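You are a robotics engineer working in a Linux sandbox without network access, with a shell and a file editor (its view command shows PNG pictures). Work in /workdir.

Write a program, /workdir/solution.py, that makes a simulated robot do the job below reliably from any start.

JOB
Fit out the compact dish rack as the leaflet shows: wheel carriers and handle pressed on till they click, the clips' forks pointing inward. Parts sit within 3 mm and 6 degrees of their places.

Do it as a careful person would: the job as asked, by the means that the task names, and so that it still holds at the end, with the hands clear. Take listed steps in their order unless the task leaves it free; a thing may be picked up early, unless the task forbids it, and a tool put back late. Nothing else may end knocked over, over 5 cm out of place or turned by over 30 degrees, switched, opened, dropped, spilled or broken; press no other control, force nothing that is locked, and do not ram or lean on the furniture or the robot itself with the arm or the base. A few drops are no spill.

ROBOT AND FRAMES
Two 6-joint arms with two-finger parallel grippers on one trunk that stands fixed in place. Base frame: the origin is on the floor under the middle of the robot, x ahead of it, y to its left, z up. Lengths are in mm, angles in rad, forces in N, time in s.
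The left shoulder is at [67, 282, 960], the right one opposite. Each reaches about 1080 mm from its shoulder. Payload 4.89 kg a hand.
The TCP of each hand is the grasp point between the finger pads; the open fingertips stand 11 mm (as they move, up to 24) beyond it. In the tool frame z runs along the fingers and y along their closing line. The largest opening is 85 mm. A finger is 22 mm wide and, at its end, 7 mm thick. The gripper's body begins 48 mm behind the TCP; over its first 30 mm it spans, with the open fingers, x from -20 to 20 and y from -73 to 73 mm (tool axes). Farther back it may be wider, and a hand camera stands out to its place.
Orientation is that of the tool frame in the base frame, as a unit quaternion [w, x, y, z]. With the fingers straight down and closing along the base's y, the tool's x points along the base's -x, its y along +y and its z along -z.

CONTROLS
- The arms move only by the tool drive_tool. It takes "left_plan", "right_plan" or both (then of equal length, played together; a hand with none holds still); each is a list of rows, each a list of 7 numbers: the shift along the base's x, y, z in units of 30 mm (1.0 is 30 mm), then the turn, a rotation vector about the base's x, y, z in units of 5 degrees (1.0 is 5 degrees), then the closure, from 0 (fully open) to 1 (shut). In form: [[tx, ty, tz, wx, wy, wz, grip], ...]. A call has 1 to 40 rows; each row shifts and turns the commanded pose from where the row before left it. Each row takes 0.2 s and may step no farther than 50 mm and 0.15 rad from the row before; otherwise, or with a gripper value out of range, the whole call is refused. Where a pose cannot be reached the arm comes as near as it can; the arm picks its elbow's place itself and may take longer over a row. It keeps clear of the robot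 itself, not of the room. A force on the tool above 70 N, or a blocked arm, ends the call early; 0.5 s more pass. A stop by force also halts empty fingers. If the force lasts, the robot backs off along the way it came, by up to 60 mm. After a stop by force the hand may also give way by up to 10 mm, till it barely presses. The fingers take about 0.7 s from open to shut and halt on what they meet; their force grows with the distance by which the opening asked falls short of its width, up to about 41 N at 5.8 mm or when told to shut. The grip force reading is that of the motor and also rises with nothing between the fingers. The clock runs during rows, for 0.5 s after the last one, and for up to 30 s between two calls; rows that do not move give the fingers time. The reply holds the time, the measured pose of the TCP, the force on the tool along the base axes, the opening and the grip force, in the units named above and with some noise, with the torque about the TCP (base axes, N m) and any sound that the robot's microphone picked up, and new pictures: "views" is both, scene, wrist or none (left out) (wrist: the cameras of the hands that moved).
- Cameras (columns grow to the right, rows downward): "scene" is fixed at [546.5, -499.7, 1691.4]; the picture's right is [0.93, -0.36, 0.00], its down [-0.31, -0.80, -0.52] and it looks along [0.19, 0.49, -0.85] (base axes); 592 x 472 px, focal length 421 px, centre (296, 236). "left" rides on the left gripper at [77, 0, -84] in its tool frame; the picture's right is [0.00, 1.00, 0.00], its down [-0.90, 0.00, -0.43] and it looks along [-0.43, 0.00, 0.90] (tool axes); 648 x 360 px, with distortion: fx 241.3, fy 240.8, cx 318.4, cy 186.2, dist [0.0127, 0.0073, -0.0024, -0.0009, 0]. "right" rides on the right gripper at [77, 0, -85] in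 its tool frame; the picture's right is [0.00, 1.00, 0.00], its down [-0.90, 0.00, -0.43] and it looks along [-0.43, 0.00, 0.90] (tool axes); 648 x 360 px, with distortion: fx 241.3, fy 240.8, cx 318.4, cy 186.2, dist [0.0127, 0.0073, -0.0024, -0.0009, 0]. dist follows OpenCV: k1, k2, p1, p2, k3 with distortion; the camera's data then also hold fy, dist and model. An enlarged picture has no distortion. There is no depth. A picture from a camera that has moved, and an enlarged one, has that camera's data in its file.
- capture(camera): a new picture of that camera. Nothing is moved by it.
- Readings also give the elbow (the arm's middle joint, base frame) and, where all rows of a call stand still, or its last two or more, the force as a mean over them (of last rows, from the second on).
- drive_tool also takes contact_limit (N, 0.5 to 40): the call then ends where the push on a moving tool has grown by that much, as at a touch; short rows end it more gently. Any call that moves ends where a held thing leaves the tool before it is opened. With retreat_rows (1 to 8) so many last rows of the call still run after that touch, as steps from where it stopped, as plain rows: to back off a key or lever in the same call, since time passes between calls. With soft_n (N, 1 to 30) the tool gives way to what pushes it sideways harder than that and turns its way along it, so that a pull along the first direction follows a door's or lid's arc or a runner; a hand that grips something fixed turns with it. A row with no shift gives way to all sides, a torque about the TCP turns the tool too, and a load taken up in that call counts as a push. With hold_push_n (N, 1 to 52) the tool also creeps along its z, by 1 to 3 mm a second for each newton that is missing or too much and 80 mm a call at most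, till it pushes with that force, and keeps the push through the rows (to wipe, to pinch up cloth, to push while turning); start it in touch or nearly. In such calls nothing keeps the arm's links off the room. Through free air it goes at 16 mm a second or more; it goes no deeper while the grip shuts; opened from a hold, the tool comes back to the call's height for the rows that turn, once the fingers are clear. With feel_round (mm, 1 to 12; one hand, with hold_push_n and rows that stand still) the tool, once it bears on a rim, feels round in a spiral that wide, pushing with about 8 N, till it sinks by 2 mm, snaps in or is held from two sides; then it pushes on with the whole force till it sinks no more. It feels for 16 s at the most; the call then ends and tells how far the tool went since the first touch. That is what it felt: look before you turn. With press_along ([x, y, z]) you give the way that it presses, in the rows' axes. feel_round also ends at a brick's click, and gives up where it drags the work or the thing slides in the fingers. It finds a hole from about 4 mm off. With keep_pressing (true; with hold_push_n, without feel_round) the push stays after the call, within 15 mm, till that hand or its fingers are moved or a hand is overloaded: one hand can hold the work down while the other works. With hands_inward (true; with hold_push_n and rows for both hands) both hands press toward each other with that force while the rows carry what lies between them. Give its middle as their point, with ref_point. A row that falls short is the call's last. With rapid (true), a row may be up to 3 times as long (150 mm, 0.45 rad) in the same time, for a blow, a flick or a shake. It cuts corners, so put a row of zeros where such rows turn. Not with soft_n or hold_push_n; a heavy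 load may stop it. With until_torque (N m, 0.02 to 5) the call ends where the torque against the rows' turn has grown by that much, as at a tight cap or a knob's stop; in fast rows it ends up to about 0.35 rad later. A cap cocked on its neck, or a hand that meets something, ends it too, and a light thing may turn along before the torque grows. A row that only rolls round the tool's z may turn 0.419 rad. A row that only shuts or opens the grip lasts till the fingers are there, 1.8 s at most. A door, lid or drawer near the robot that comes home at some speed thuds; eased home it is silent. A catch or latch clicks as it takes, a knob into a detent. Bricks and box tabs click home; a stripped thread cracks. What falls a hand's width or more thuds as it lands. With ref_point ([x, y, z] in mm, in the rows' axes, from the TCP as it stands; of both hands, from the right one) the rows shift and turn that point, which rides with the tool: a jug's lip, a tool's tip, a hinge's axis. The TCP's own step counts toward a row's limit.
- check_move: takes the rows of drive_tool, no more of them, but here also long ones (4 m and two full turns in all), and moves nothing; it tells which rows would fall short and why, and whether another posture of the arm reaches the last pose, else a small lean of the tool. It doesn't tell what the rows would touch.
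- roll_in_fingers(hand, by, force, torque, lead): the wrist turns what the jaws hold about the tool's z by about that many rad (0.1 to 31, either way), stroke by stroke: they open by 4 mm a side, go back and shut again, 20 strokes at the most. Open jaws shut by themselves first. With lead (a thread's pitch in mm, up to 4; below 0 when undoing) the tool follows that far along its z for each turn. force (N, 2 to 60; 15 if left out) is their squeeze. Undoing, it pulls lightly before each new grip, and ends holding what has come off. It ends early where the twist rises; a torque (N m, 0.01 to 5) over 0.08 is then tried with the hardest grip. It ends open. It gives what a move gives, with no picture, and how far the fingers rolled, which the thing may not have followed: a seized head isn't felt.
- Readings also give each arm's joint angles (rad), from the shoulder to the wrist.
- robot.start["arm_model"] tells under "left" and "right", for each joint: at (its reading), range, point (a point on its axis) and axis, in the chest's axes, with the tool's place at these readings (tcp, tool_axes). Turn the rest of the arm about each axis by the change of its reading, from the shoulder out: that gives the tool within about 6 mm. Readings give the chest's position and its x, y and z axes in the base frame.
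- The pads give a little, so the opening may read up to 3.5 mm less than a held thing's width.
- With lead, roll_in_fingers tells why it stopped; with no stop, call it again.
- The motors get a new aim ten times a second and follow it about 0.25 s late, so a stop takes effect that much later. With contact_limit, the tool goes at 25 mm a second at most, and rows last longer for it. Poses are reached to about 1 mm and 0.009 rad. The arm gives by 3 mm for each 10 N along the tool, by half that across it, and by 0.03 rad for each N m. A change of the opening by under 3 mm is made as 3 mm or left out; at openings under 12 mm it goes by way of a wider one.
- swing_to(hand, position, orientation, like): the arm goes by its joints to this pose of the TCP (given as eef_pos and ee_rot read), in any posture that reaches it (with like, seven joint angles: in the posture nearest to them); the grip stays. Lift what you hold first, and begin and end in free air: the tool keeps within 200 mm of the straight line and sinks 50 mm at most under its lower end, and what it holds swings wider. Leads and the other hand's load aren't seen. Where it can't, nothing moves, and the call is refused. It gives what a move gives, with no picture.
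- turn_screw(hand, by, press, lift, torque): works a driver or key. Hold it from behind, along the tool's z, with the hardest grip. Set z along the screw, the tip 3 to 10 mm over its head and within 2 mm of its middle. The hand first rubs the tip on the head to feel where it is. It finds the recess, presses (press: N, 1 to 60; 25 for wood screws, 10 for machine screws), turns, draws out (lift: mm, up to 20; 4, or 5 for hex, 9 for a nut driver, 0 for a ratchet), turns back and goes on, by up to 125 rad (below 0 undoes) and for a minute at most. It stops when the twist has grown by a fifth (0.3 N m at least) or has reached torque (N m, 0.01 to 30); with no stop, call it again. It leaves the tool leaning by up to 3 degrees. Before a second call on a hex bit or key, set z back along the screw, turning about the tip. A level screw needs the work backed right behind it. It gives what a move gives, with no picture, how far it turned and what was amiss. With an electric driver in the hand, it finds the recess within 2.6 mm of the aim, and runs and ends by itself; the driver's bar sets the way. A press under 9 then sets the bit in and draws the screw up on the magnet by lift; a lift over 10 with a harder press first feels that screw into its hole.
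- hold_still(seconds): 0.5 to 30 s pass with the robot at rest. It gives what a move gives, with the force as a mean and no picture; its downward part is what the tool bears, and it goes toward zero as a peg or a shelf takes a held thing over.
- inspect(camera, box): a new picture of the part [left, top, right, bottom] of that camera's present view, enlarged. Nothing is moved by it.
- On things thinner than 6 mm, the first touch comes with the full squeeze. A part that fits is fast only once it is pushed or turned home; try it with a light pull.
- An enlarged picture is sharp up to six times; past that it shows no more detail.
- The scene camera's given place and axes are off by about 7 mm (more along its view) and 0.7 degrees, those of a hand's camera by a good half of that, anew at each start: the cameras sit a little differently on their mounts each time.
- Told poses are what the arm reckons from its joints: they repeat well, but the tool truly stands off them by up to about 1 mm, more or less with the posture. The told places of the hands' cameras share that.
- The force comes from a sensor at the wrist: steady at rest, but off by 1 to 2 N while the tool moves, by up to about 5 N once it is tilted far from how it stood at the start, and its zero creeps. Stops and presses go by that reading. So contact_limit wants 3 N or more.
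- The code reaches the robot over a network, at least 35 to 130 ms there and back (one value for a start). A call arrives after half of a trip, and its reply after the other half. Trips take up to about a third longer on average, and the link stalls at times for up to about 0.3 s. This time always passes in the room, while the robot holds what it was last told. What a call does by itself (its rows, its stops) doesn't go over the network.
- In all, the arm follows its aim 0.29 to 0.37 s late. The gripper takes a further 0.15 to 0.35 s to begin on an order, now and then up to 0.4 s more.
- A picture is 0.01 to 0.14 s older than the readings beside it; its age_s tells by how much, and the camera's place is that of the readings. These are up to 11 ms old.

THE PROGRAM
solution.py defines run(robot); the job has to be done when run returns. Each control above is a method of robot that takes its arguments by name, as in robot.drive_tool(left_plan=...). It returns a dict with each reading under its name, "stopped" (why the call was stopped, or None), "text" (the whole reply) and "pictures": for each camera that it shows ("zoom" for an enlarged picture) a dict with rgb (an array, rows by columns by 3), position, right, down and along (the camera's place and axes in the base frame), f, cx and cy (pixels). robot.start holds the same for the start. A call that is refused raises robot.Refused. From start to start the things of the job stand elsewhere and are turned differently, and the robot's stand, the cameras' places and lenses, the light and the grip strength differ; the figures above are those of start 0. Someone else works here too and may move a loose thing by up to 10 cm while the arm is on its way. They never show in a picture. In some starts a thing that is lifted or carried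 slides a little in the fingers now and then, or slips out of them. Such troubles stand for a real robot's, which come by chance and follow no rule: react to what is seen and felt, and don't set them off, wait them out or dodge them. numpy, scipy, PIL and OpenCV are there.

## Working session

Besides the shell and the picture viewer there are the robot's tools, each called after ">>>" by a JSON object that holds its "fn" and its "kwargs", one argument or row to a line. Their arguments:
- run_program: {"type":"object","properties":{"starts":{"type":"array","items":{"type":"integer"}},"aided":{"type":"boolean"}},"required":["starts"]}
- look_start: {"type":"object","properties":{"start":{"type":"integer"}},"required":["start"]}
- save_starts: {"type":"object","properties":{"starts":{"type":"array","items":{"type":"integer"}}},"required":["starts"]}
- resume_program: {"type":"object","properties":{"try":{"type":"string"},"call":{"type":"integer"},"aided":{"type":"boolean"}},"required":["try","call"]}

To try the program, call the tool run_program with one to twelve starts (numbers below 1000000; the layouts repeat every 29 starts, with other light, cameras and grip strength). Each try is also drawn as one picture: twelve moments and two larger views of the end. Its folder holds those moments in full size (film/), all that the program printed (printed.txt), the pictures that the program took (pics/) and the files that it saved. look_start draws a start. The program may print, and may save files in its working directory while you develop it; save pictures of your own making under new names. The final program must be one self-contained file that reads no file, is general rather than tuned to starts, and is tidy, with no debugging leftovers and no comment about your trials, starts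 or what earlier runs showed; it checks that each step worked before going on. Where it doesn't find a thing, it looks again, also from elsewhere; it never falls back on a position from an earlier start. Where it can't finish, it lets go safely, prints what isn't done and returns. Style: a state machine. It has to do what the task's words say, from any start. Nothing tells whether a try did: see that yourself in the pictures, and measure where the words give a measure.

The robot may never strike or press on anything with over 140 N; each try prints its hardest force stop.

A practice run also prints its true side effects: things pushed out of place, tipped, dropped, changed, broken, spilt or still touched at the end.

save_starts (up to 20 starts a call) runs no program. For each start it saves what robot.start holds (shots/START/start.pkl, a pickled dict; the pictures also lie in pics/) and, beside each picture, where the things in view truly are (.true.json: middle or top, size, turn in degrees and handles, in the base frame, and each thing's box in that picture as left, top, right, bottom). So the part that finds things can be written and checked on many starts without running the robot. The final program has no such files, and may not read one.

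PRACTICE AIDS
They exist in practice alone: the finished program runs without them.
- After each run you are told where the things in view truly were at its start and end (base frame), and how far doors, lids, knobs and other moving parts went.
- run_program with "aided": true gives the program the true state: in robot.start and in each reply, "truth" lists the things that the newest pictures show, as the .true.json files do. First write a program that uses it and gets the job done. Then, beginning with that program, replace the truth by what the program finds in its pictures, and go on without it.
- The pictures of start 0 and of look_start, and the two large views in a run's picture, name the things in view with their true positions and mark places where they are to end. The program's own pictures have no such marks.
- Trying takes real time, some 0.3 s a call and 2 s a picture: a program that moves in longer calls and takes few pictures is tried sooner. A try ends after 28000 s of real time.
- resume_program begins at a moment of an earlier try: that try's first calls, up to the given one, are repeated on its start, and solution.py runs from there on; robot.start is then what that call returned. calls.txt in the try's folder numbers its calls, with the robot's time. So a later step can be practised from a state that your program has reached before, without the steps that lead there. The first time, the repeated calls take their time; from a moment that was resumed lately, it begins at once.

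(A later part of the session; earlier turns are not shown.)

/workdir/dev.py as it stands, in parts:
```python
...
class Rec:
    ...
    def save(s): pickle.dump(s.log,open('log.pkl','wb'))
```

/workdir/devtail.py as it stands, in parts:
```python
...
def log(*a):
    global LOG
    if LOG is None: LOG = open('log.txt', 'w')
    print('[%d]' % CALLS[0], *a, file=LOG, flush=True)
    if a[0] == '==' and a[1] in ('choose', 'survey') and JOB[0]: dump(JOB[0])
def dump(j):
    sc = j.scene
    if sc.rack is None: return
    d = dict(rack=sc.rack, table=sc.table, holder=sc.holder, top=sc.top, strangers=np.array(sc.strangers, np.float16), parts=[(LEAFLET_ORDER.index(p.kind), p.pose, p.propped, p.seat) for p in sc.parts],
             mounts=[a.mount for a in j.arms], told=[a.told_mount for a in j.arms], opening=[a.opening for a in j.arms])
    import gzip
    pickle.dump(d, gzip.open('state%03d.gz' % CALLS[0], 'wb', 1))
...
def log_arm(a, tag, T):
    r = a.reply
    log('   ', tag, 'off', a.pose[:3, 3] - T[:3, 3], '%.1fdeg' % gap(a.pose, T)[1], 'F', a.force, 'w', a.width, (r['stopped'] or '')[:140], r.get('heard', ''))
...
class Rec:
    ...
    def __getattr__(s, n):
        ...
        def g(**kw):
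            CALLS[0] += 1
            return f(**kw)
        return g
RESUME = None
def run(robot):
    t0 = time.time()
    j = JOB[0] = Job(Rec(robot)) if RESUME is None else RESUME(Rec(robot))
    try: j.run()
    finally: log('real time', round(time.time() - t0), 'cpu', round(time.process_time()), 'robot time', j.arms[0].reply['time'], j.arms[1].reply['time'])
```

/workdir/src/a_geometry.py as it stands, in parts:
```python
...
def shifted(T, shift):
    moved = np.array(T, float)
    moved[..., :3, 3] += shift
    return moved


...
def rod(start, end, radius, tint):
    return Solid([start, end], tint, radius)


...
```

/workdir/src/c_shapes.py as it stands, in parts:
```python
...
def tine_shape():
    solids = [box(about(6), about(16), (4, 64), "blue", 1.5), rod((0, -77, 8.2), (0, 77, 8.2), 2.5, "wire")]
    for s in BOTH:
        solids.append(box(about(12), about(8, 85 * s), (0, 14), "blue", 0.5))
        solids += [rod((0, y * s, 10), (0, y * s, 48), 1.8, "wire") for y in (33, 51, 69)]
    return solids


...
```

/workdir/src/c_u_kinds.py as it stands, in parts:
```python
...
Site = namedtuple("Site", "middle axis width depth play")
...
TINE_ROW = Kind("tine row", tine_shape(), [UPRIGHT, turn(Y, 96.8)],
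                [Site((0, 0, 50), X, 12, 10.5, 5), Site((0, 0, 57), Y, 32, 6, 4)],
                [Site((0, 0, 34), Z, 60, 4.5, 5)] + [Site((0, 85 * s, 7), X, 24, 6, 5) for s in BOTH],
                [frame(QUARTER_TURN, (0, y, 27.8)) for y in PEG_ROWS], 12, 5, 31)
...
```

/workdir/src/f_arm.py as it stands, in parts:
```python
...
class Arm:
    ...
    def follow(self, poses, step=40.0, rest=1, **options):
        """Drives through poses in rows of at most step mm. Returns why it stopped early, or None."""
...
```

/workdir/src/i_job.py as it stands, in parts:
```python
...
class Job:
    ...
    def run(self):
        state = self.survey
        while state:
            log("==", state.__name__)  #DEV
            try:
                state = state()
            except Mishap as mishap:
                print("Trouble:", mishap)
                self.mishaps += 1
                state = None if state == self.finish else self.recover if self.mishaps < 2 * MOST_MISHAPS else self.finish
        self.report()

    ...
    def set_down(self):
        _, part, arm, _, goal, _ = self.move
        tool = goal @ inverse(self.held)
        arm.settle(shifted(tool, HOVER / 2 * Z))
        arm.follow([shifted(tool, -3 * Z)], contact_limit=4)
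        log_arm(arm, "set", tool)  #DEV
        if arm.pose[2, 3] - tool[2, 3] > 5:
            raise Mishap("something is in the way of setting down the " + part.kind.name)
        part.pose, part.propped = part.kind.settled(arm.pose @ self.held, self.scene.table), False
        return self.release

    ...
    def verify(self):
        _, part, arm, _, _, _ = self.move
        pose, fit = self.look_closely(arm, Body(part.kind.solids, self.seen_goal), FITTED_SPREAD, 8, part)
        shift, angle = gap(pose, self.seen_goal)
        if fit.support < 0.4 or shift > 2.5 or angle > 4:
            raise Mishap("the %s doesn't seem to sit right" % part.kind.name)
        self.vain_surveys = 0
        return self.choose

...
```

```bash
cd /workdir; cat src/e_find.py; grep -v "==" runs/013_start0/log.txt | head -75 | cut -c1-170
```

```text
# ---------------------------------------------------------------- finding things on the table

CELL, CORNER, CELLS = 2.0, (440.0, -800.0), (420, 800)
PLACES = CELL * np.moveaxis(np.indices(CELLS), 0, -1) + CORNER


def cells_of(points):
    return tuple(np.clip((points[..., k] - CORNER[k]) / CELL + 0.5, 0, CELLS[k] - 1).astype(np.intp) for k in (0, 1))


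def disc(radius):
    reach = int(round(radius / CELL))
    return cv2.getStructuringElement(cv2.MORPH_ELLIPSE, (2 * reach + 1,) * 2)


def depth_within(mask):
    return cv2.distanceTransform(mask.astype(np.uint8), cv2.DIST_L2, 3).clip(0, 500) * CELL


def opened(mask, radius):
    return depth_within(depth_within(mask) <= radius) <= radius


def closed(mask, radius):
    return ~opened(~mask, radius)


def steepest_rise(profile):
    return int(ndimage.correlate1d(profile, [-1] * 6 + [1] * 6, mode="nearest").argmax())


class Survey:
    """What a set of views shows on level planes above the table. top marks what lies within its near and right edges."""

    def __init__(self, views, table):
        self.views, self.table, self.layers = views, table, {}
        self.masks = [view.masks for view in views]
        bare = self.shows("table", 0)
        right = steepest_rise(bare.mean(axis=0))
        near = steepest_rise(bare[:, right:].mean(axis=1))
        self.top = np.zeros(CELLS, np.uint8)
        self.top[near:, right:] = 1

    def laid_out(self, images, height):
        for view, image in zip(self.views, images):
            plane = np.column_stack([CELL * Y, CELL * X, np.r_[CORNER, self.table + height] - view.eye])
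            lens = np.column_stack([view.focal * X, view.focal * Y, np.r_[view.centre, 1]])
            yield cv2.warpPerspective(image, lens @ view.pose[:3, :3].T @ plane, CELLS[::-1], flags=cv2.INTER_LINEAR | cv2.WARP_INVERSE_MAP)

    def shows(self, tint, height):
        """The share of the views that show this tint at each place of the plane."""
        key = tint, int(round(height / 3))
        if key not in self.layers:
            total = sum(self.laid_out([m[tint] for m in self.masks], 3 * key[1]))
            self.layers[key] = total if tint == "seen" else total / np.maximum(self.shows("seen", height), 0.5)
        return self.layers[key]

    def open_at(self, height, onto="timber"):
        """Whether some view looks through each place of the plane onto bare wood."""
        key = "open", onto, int(round(height / 3))
        if key not in self.layers:
            self.layers[key] = functools.reduce(np.maximum, self.laid_out([m[onto] for m in self.masks], 3 * key[2]))
        return self.layers[key]

    def candidates(self, solids, rest, count, period=360, clearest=None):
        """The likeliest poses of a shape that lies in this rest pose and looks the same after a period's turn."""
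        yaws = np.arange(0, period, 3 if solids is RACK else 6)
        groups, ring, anchor = template(solids, rest, clearest)
        start = (self.shows(*anchor[:2]) > 0.45) & (cv2.erode(self.top, disc(2)) > 0)
        start[1::2], start[:, 1::2] = False, False
        places = PLACES[start]
        merits = np.zeros((len(yaws), len(places)))
        floor, trust = np.where(self.top, self.open_at(0), 0.7), np.where(self.top, 1.0, 0.35)
        for row, yaw in zip(merits, yaws):
            R = turn(Z, yaw)[:2, :2]
            alive, merit = np.arange(len(places)), np.ones(len(places))
            for tint, points in groups:
                under = [cells_of(places[alive] + R @ p[:2]) for p in points]
                merit *= np.mean([self.shows(tint, p[2])[c] * trust[c] for p, c in zip(points, under)], axis=0) ** (1 / len(groups))
                alive, merit = alive[merit > 0.45], merit[merit > 0.45]
            around = [cells_of(places[alive] + R @ p[:2]) for p in ring]
            row[alive] = merit * np.mean([np.maximum(floor[c], self.open_at(p[2])[c]) for p, c in zip(ring, around)], axis=0)
        found = []
        while len(found) < count and merits.size and merits.max() > 0.3:
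            k, n = np.unravel_index(merits.argmax(), merits.shape)
            found.append((merits[k, n], frame(turn(Z, yaws[k]), np.r_[places[n], self.table]) @ shifted(rest, np.r_[-anchor[2], 0])))
            alike = np.abs((yaws - yaws[k] + period / 2) % period - period / 2) < 50
            merits[np.ix_(alike, np.linalg.norm(places - places[n], axis=1) < 25)] = 0
        return found

    def strangers(self, bodies):
        """The likely and the greatest possible heights of things other than the table and these bodies.

        A wide pale thing is the leaflet, which leans back; others hide more than they fill.
        """
        odd = [(m["seen"] - m["timber"]) * ~v.silhouette(bodies, 5.0) for v, m in zip(self.views, self.masks)]
        standing = (sum(self.laid_out(odd, 0)) > 0.5) | (self.shows("seen", 0) < 0.5)
        standing &= (self.open_at(0, "table") < 0.7) & (cv2.erode(self.top, disc(8)) > 0)
        standing, heights = opened(standing, 6), np.zeros(CELLS, np.float32)
        for height in range(15, 301, 15):
            heights[closed(standing, 10)] = height
            standing &= self.open_at(height, "table") < 0.7
        leaflet = depth_within(~opened(closed((heights > 0) & (self.shows("pale", 0) > 0.5), 20), 45)) < 25
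        slope = 12 + 1.9 * CELL * np.cumsum(leaflet & (heights > 0), axis=0, dtype=np.float32)
        possible = np.where(leaflet, np.minimum(heights, slope), heights)
        return np.where(leaflet, possible, np.minimum(heights, 90 + 2 * depth_within(heights > 0))), possible


def template(solids, rest, clearest):
    """Points on a resting shape's upper faces by tint, points just around it, and the anchor they start from."""
    corners = apply(rest, corners_of(solids))
    low, high = corners.min(axis=0) - 10, corners.max(axis=0) + 10
    pitch = max(1.0, (high - low).max() / 150)
    grid = np.stack(np.meshgrid(*[np.arange(low[k], high[k], pitch) for k in (0, 1)], [500.0], indexing="ij"), axis=-1)[:, :, 0]
    distance, which = first_hit(Body(solids, rest), grid.reshape(-1, 3), -Z)
    grid[..., 2] -= np.minimum(distance, 500).reshape(grid.shape[:2])
    tints = np.array([s.tint for s in solids] + ["table"])[which].reshape(grid.shape[:2])
    depths = {tint: ndimage.distance_transform_edt(tints == tint) * pitch for tint in sorted(set(tints.ravel()) - {"table", "wire", "hole", "slot"})}
    main = clearest or max(depths, key=lambda tint: depths[tint].max() - 99 * (tint == "steel"))
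    anchor = grid.reshape(-1, 3)[depths[main].argmax()]
    offset = np.r_[anchor[:2], 0]
    groups = [(tint, spread_out(grid[depth >= min(3.0, depth.max())] - offset, 14)) for tint, depth in depths.items()]
    away, (rows, columns) = ndimage.distance_transform_edt(tints == "table", return_indices=True)
    grid[..., 2] = grid[rows, columns, 2]
    return groups, spread_out(grid[np.abs(away * pitch - 6) <= pitch] - offset, 28), (main, anchor[2], anchor[:2])
[24] calibrated left [773.81  43.5  741.5 ] 0.7805917651360343 [ 1.28  2.26 11.83]
[24] calibrated right [774.26  45.54 742.13] 0.8306981602930826 [-3.32 -0.24 -9.91]
[24] stock {} [('tine', 0, 1005.0, 211.0, 0.79), ('tine', 0, 954.0, 326.0, 0.79), ('tine', 0, 881.0, 378.0, 0.78), ('divi', 0, 885.0, -191.0, 0.77), ('clip', 0, 1092.0, -
[24] MOVE wheel carrier right r0(747,-225) > S0 w36 tilt 0/0 cost 0.7
[26]     look#0 wheel carrier shift [ 0.85 -0.11 -0.25] rot [ 0.   -0.07 -0.14] support 0.94 n 200
[28]     down off [-0.06  0.2  -0.58] 0.3deg F [ 0.3 -0.1  0.1] w 46.4  
[29]     shut off [-0.06  0.2  -0.38] 0.3deg F [0.3 0.3 0.4] w 36.0  
[32]     look#1 wheel carrier shift [-0.65  0.17 -0.33] rot [-0.85  0.62 -0.2 ] support 0.83 n 106
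[33]     look#2 rack shift [ 0.34  0.51 -0.59] rot [ 0.09 -0.04 -0.09] support 0.79 n 553
[34]     above off [ 0.04 -0.16  0.07] 0.3deg F [ 0.   0.2 -0.1] w 36.0  
[35]     in off [ 0.44 -0.46  4.77] 0.1deg F [-0.8 -2.1 12.6] w 36.0  
[36]     pressed off [ 0.74 -0.06  0.67] 0.2deg F [-3.5 -3.3 25. ] w 36.0  snap
[39]     look#3 wheel carrier shift [-0.16  0.15  0.47] rot [ 0.25 -0.24  0.1 ] support 0.92 n 107
[39] MOVE wheel carrier right r1(693,-331) > r0(770,-274) w36 tilt 60/30 cost 7.3
[42]     look#4 wheel carrier shift [-0.14 -0.36 -0.84] rot [ 0.   -0.01  0.01] support 0.96 n 184
[46]     down off [ 0.13 -0.05  0.13] 0.3deg F [-1.6  3.9 -1.9] w 46.4  
[47]     shut off [-0.17 -0.05 -0.07] 0.3deg F [-1.7  3.4 -1.2] w 36.0  
[50]     look#5 wheel carrier shift [-0.09  0.27 -0.65] rot [ 0.43 -0.47 -0.05] support 0.94 n 145
[54]     set off [-0.01 -0.   -0.9 ] 0.3deg F [0.4 1.2 0.2] w 36.0 stopped in row 2 (right hand): the force on the tool changed by as much as was asked; the commanded pos
[56] MOVE wheel carrier right r0(769,-274) > S1 w36 tilt 0/0 cost 0.7
[59]     look#6 wheel carrier shift [-0.12  0.04 -0.5 ] rot [ 0.03 -0.07  0.1 ] support 0.93 n 200
[61]     down off [ 0.75  0.01 -0.07] 0.2deg F [ 0.4  0.1 -0.4] w 46.1  
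[62]     shut off [0.75 0.01 0.03] 0.2deg F [ 0.5  0.4 -0.4] w 36.0  
[65]     look#7 wheel carrier shift [0.52 1.01 0.16] rot [ 1.49 -0.37 -0.29] support 0.94 n 133
[66]     look#8 rack shift [ 1.7   0.81 -0.75] rot [-0.03 -0.02 -0.01] support 0.85 n 399
[68]     above off [0.21 0.38 0.09] 0.2deg F [-0.5 -0.2 -0.9] w 36.0  
[69]     in off [ 0.11 -0.32  5.89] 0.2deg F [-0.5 -0.5  0.1] w 36.0 stopped in row 2 (right hand): the force on the tool changed by as much as was asked; the commanded p
[70]     pressed off [ 0.21 -0.32  0.99] 0.1deg F [-5.  -2.7 19.1] w 36.0  snap
[73]     look#9 wheel carrier shift [ 0.26 -0.01  0.93] rot [0.02 0.35 0.18] support 0.89 n 193
[73] MOVE wheel carrier left r1(645,-238) > r1(670,518) w30 tilt 0/0 cost 11.7
[76]     look#10 wheel carrier shift [-0.08 -0.96 -0.4 ] rot [0.01 0.01 0.12] support 0.87 n 158
[79]     down off [-0.21  0.1   0.47] 0.1deg F [0.  0.6 0. ] w 40.0  
[80]     shut off [-0.21  0.1   0.67] 0.1deg F [0.1 0.3 0.1] w 29.9  
[83]     look#11 wheel carrier shift [-1.1  -0.41 -0.49] rot [ 0.13  0.31 -0.12] support 0.99 n 101
[85]     set off [-0.25 -0.26 -1.35] 0.3deg F [ 0.1  0.1 -0.2] w 29.9 stopped in row 2 (left hand): the force on the tool changed by as much as was asked; the commanded p
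[87] MOVE wheel carrier left r1(669,517) > r0(638,-248) w36 tilt 60/30 cost 8.3
[90]     look#12 wheel carrier shift [-0.61 -0.48 -0.99] rot [-0.   -0.01  0.1 ] support 0.97 n 188
[94]     down off [-0.46  0.16 -0.13] 0.3deg F [ 2.  -0.1  0.2] w 46.4  
[95]     shut off [-0.46  0.26 -0.03] 0.3deg F [1.8 0.  0.6] w 36.0  
[99]     look#13 wheel carrier shift [-0.21 -0.97 -1.55] rot [-0.88 -0.53  0.06] support 0.95 n 153
[102]     set off [ 0.53  0.68 -1.87] 0.1deg F [1.4 0.2 1.5] w 36.0  
[104] MOVE wheel carrier left r0(638,-247) > S2 w36 tilt 0/0 cost 1.7
[107]     look#14 wheel carrier shift [ 0.08 -0.11 -0.98] rot [-0.   -0.08 -0.07] support 0.94 n 194
[109]     down off [ 0.23 -0.47  0.02] 0.3deg F [-0.1  0.3 -0.4] w 46.1  
[110]     shut off [0.43 0.13 0.12] 0.4deg F [-0.2  0.1 -0.6] w 36.0  
[113]     look#15 wheel carrier shift [-0.7   0.2  -0.88] rot [0.63 0.61 0.28] support 0.85 n 121
[114]     look#16 rack shift [ 0.06  0.55 -1.4 ] rot [-0.19 -0.02 -0.02] support 0.73 n 581
[117]     above off [ 0.94  0.05 -0.86] 0.2deg F [ 0.4  0.3 -1. ] w 36.0  
[118]     in off [ 0.64 -0.25  4.34] 0.3deg F [ 0.6  0.2 -1.1] w 36.0 stopped in row 2 (left hand): the force on the tool changed by as much as was asked; the commanded p
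[119]     pressed off [ 0.94 -0.55  0.74] 0.5deg F [-6.   1.1 24.8] w 36.0  snap
[122]     look#17 wheel carrier shift [ 0.36 -0.05  0.86] rot [ 0.61 -0.16 -0.13] support 0.92 n 155
[122] MOVE wheel carrier right r1(988,-50) > r1(683,-371) w36 tilt 15/15 cost 14.1
[126]     look#18 wheel carrier shift [0.29 0.4  0.06] rot [0.01 0.03 0.03] support 0.82 n 136
[128]     down off [-0.42 -0.17 -0.17] 0.2deg F [ 0.   0.2 -0.1] w 46.4  
[129]     shut off [-0.42 -0.07  0.03] 0.2deg F [-0.1  0.2 -0.1] w 36.0  
[132]     look#19 wheel carrier shift [-0.19  0.15 -0.17] rot [ 0.19 -0.03 -0.52] support 0.73 n 75
[133]     set off [ 0.59  0.33 -0.98] 0.3deg F [-0.5 -0.8  0.8] w 36.0 stopped in row 2 (right hand): the force on the tool changed by as much as was asked; the commanded
[135] MOVE wheel carrier right r1(684,-371) > r0(638,-244) w36 tilt 60/30 cost 8.3
[138]     look#20 wheel carrier shift [-0.3   1.92 -0.68] rot [-0.02 -0.01  0.52] support 0.96 n 186
[141]     down off [-0.03  0.37  0.06] 0.2deg F [-2.6 -5.1 -0.4] w 46.1  
[142]     shut off [-0.03  0.27  0.16] 0.4deg F [-2.8 -5.1 -0.5] w 36.0  
[145]     look#21 wheel carrier shift [-0.74 -0.02 -2.49] rot [ 0.21 -0.36 -0.32] support 0.94 n 155
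[149]     set off [-0.13  0.09 -1.02] 0.4deg F [-0.2  0.6 -0.6] w 36.0 stopped in row 2 (right hand): the force on the tool changed by as much as was asked; the commanded
[151] MOVE wheel carrier left r0(637,-244) > S3 w36 tilt 0/0 cost 1.7
[155]     look#22 wheel carrier shift [-0.42 -1.04 -1.05] rot [-0.   -0.08  0.4 ] support 0.92 n 195
[160]     down off [ 0.08 -0.03  0.59] 0.4deg F [-0.6  0.  -0.7] w 46.4  
[161]     shut off [ 0.08 -0.03  0.69] 0.4deg F [-0.6 -0.2 -0.9] w 36.0  
[164]     look#23 wheel carrier shift [-0.3   0.45 -1.17] rot [0.45 0.37 0.29] support 0.81 n 123
[165]     look#24 rack shift [ 0.13  0.51 -1.48] rot [-0.09 -0.07 -0.08] support 0.74 n 559
[168]     above off [0.31 0.04 0.37] 0.3deg F [-0.4  0.  -1. ] w 36.0  
[169]     in off [0.51 0.44 4.37] 0.3deg F [-3.8  0.7 10.3] w 36.0  
[170]     pressed off [ 0.51  0.24 -0.13] 0.4deg F [-4.7  0.1 25. ] w 36.0  snap
[173]     look#25 wheel carrier shift [-0.07 -0.22  0.57] rot [ 0.66 -0.1   0.05] support 0.92 n 140
[173] MOVE tine row left r0(780,367) > S0 w12 tilt 0/0 cost 0.3
[176]     look#26 tine row shift [ 0.53  0.25 -0.35] rot [-0.02 -0.02 -0.02] support 0.89 n 170
```

```bash
cd /workdir; python3 - <<'E'
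import re
def sub(f,a,b):
    s=open(f).read(); assert s.count(a)==1,(f,a,s.count(a)); open(f,'w').write(s.replace(a,b))
sub('src/c_shapes.py','rod((0, y * s, 10), (0, y * s, 48), 1.8, "wire") for y in (33, 51, 69)','rod((0, y * s, 10), (0, y * s, 60.5), 1.8, "wire") for y in (34.4, 51.6, 68.8)')
sub('src/c_u_kinds.py','''[Site((0, 0, 50), X, 12, 10.5, 5), Site((0, 0, 57), Y, 32, 6, 4)],
                [Site((0, 0, 34), Z, 60, 4.5, 5)]''','''[Site((0, 0, 50), X, 12, 10.5, 5)],
                [Site((0, 0, 34), Z, 60, 4.5, 5)]''')
sub('src/i_job.py','shift > 2.5 or angle > 4:','shift > 4 or angle > 5:')
sub('src/i_job.py','arm.follow([shifted(tool, -3 * Z)], contact_limit=4)\n        log_arm(arm, "set"','arm.follow([shifted(tool, -5 * Z)], contact_limit=4)\n        log_arm(arm, "set"')
E
cat build.sh; cat t10.py; cat t9.py | head -30
```

```text
#!/bin/bash
cd /workdir; cat src/*.py "$@" > solution.py
from t9 import *
def desc(P,k): return '%s(%d,%d)'%('r%d'%k.rest_of(P),P[0,3],P[1,3])
def sim(s,verbose=True):
    sc,arms,views=stock(s)
    if sc.missing():
        sc.parts=[p for p in sc.parts if p.kind is DIVIDER]+[p for p in true_parts(truth(s)) if p.kind is not DIVIDER]
        sc.strangers=np.array(sc.strangers)*(PLACES[...,1]>-380)
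    t0=time.time(); n=0; worst=0
    for kind in LEAFLET_ORDER:
        line=[]
        for it in range(20):
            if not sc.empty_seats(kind): break
            m=next_move(sc,list(arms.values()),kind)
            if m is None:
                t1=time.time(); m=next_drag(sc,list(arms.values()),sc.loose(kind)[0]); line.append('DRAG %.0fs'%(time.time()-t1))
            if m is None: line.append('STUCK '+str([desc(p.pose,kind) for p in sc.loose(kind)])+str(sc.empty_seats(kind))); break
            a,b=m.part.pose@m.grasp.tool,m.goal@m.grasp.tool
            line.append('%s %s>%s w%d %d/%d c%.1f'%(m.arm.side[0],desc(m.part.pose,kind),desc(m.goal,kind) if m.seat is None else 'S%d'%m.seat,m.grasp.width,round(tilt_of(a)),round(tilt_of(b)),m.cost))
            O=Obstacles(sc,m.part); pts=np.concatenate([hand_points(m.grasp.width,m.grasp.opening),apply(inverse(m.grasp.tool),kind.points)])
            T=shifted(a,HOVER*Z); q=Rotation.from_matrix(T[:3,:3]).as_quat()
            m.arm.reply={m.arm.side+'_ee_rot':np.roll(q,1),m.arm.side+'_eef_pos':T[:3,3]}
            try: R=route(m.arm,O,shifted(b,(HOVER if m.seat is None else kind.engage+GAP)*Z),pts); line[-1]+=' z%d'%max(r[2,3] for r in R)
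            except Mishap: line[-1]+=' NOWAY'
            m.part.pose,m.part.seat=m.goal,m.seat; n+=1
        if verbose: print('  ',kind.name[:5],' | '.join(line))
        if sc.empty_seats(kind):
            for p,k in zip(sc.loose(kind),sc.empty_seats(kind)): p.pose,p.seat=sc.host_of(kind).pose@kind.seats[k],k
    print(s,'rack',sc.rack[:2,3].round(),'moves',n,'time',round(time.time()-t0))
if __name__=='__main__':
    t0=time.time(); print([(k.name,len(k.grasps),[i for i,_ in k.steady_rests()]) for k in LEAFLET_ORDER],time.time()-t0)
    for s in map(int,sys.argv[1:]): sim(s)
from off import *
def stock(s):
    sc,arms,views=prep(s); L,sc.holder,sc.top,sc.strangers=pickle.load(open(f'/tmp/stock{s}.pkl','rb'))
    sc.parts=[Part(LEAFLET_ORDER[k],p,pr) for k,p,pr in L]
    return sc,arms,views
if __name__=='__main__':
  ims=[]
  for s in range(9):
    sc,arms,views=stock(s); O=Obstacles(sc)
    im=np.dstack([sc.strangers[1]/330*255,np.clip((O.tight-sc.table)*2,0,255),np.clip(O.room*3,0,120)]).astype(np.uint8)[::-1,::-1]
    ims.append(cv2.resize(im[:,:700],None,fx=.7,fy=.7,interpolation=cv2.INTER_AREA))
  tile(ims,3)
```

```bash
cd /workdir; python3 - <<'E'
def sub(f,a,b):
    s=open(f).read(); assert s.count(a)==1,(f,a,s.count(a)); open(f,'w').write(s.replace(a,b))
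sub('src/i_job.py','''                print("Trouble:", mishap)
''','''                print("Trouble:", mishap)
                trouble(self, mishap)  #DEV
''')
sub('devtail.py','''            CALLS[0] += 1
            return f(**kw)
''','''            CALLS[0] += 1
            r = f(**kw)
            if r.get('heard') or 'force on the tool' in str(r.get('stopped')) and 'as was asked' not in str(r.get('stopped')): log('    HEARD', r.get('heard'), str(r.get('stopped'))[:150])
            if r.get('time', 0) > LIMIT: raise SystemError('dev time limit')
            if 'truth' in r: TRUTH[CALLS[0]] = r['truth']
            return r
''')
sub('devtail.py','RESUME = None\n','''RESUME = None; LIMIT = 1900; TRUTH = {}
def trouble(j, m):
    log('TROUBLE', m)
    r = j.arms[0].robot.capture(camera='scene')
    Image.fromarray(np.array(r['pictures']['scene']['rgb'])[..., :3]).save('trouble%03d.jpg' % CALLS[0], quality=90)
''')
sub('devtail.py',"    finally: log(","    finally: pickle.dump(TRUTH, open('truth.pkl', 'wb')); log(")
E
./build.sh devtail.py; OMP_NUM_THREADS=1 python3 t10.py 0 1 3 2>&1 | cut -c1-400
```

```text
[('wheel carrier', 110, [0, 1, 2, 3]), ('tine row', 18, [0, 1, 2]), ('basket', 84, [0, 1, 2]), ('divider', 64, [1, 2]), ('clip', 66, [0, 1, 2, 3]), ('handle', 126, [0, 1, 2, 3, 4, 5])] 3.5930137634277344
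   wheel r r0(746,-224)>S0 w36 0/0 c0.7 z943 | r r1(693,-330)>r0(770,-274) w36 60/30 c7.3 z902 | r r0(770,-274)>S1 w36 0/0 c0.7 z945 | l r1(644,-237)>r1(670,518) w30 0/0 c11.7 z930 | l r1(670,518)>r0(690,-200) w36 60/30 c8.3 z987 | l r0(690,-200)>S2 w36 0/0 c1.7 z955 | r r1(988,-50)>r1(711,-324) w36 15/15 c14.1 z889 | l r1(711,-324)>r0(638,498) w36 60/30 c8.3 z949 | l r0(638,498)>S3 w36 0/0 c1.7 z
   tine  l r0(780,367)>S0 w12 0/0 c0.3 z953 | l r0(703,397)>S1 w12 0/0 c0.3 z957 | l r0(881,378)>S2 w12 0/0 c0.3 z951 | l r0(953,326)>S3 w12 0/0 c1.1 z957 | DRAG 1s | l r0(1005,210)>r0(935,332) w0 15/15 c11.8 z887 | l r0(935,332)>S4 w12 0/0 c1.3 z956
   baske r r0(919,-363)>S0 w3 0/0 c0.3 z962
   divid r r0(883,-230)>S0 w6 1/0 c0.4 z987 | r r0(884,-190)>S1 w6 1/0 c0.4 z988 | r r0(883,-268)>S2 w6 1/0 c0.4 z989
   clip l r0(599,-70)>S1 w20 15/15 c4.2 z926 | DRAG 1s | r r0(1091,-185)>r0(978,-298) w0 35/35 c11.6 z878 | r r0(978,-298)>S0 w20 30/30 c5.1 z914
   handl l r0(647,341)>S0 w18 0/0 c1.8 z919
0 rack [774.  45.] moves 23 time 20
   wheel r r0(748,-291)>S0 w36 0/0 c0.7 z942 | r r0(801,-266)>S1 w36 0/0 c0.7 z945 | r r0(851,-262)>r0(666,-70) w36 0/0 c6.0 z944 | l r0(666,-70)>S2 w36 0/0 c1.7 z942 | r r1(648,-235)>r1(761,-282) w30 0/0 c11.7 z872 | l r1(761,-282)>r0(740,474) w36 60/30 c8.3 z986 | l r0(740,474)>S3 w36 0/0 c1.7 z950
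   tine  l r0(864,323)>S1 w12 0/0 c0.3 z951 | l r0(746,307)>S2 w12 0/0 c0.3 z956 | l r0(908,303)>S3 w12 0/0 c0.3 z950 | l r0(803,347)>S0 w12 0/0 c0.8 z959 | l r0(1048,312)>r0(738,398) w12 30/30 c6.5 z907 | l r0(738,398)>S4 w12 0/0 c1.5 z954
   baske r r0(916,-391)>S0 w3 0/0 c0.6 z960
   divid r r0(920,-278)>S1 w6 1/0 c0.4 z987 | r r0(922,-316)>S2 w6 2/0 c0.4 z990 | r r0(917,-237)>S0 w6 1/0 c0.8 z985
   clip r r0(678,-375)>S0 w20 30/30 c5.1 z921 | r r0(744,-433)>r0(693,-295) w20 0/0 c8.6 z872 | l r0(693,-295)>S1 w20 30/30 c5.1 z957
   handl l r0(707,283)>S0 w18 0/0 c1.8 z918
1 rack [825.  -5.] moves 21 time 14
   wheel l r0(737,-146)>S0 w36 0/0 c0.7 z945 | r r0(802,-125)>S1 w36 0/0 c0.7 z943 | r r1(615,-105)>r0(738,-152) w36 30/60 c8.9 z939 | l r0(738,-152)>S2 w36 0/0 c1.8 z957 | r r1(998,-128)>r1(693,-99) w36 5/5 c14.5 z924 | r r1(693,-99)>r0(688,-122) w36 45/45 c8.3 z900 | l r0(688,-122)>S3 w36 0/0 c1.7 z942
   tine  l r0(696,456)>S0 w12 0/0 c0.3 z954 | l r0(758,459)>S1 w12 0/0 c0.3 z950 | l r0(864,451)>S2 w12 0/0 c0.3 z950 | l r0(810,469)>S3 w12 0/0 c0.3 z949 | l r0(992,404)>r0(688,548) w12 15/15 c4.9 z1003 | l r0(688,548)>S4 w12 0/0 c1.3 z951
   baske r r0(842,-268)>S0 w3 0/0 c0.3 z962
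   divid r r0(885,-131)>S1 w6 1/0 c0.4 z986 | r r0(884,-169)>S2 w6 2/0 c0.4 z987 | r r0(885,-91)>S0 w6 15/15 c0.9 z985
   clip l r0(669,-205)>S0 w20 0/0 c2.0 z912 | l r0(688,-298)>S1 w20 15/15 c3.9 z917
   handl l r1(640,489)>r5(625,-251) w28 45/45 c12.5 z996 | r r5(625,-251)>S0 w18 60/30 c6.5 z1043
3 rack [775. 144.] moves 21 time 39
```

```bash
cd /workdir; python3 - <<'E'
def sub(f,a,b):
    s=open(f).read(); assert s.count(a)==1,(f,a,s.count(a)); open(f,'w').write(s.replace(a,b))
sub('src/c_u_kinds.py','[Site((0, 0, 34), Z, 60, 4.5, 5)]','[Site((0, 0, 34), Z, 60, 4.5, 5), Site((0, 0, 60), Y, 32, 2.5, 3)]')
E
./build.sh devtail.py; OMP_NUM_THREADS=1 python3 t10.py 0 2>&1 | cut -c1-400 | grep tine
```

```text
[('wheel carrier', 110, [0, 1, 2, 3]), ('tine row', 18, [0, 1, 2]), ('basket', 84, [0, 1, 2]), ('divider', 64, [1, 2]), ('clip', 66, [0, 1, 2, 3]), ('handle', 126, [0, 1, 2, 3, 4, 5])] 3.7885854244232178
   tine  l r0(780,367)>S0 w12 0/0 c0.3 z953 | l r0(703,397)>S1 w12 0/0 c0.3 z957 | l r0(881,378)>S2 w12 0/0 c0.3 z951 | l r0(953,326)>S3 w12 0/0 c1.1 z957 | l r0(1005,210)>S4 w32 20/20 c3.2 z967
```

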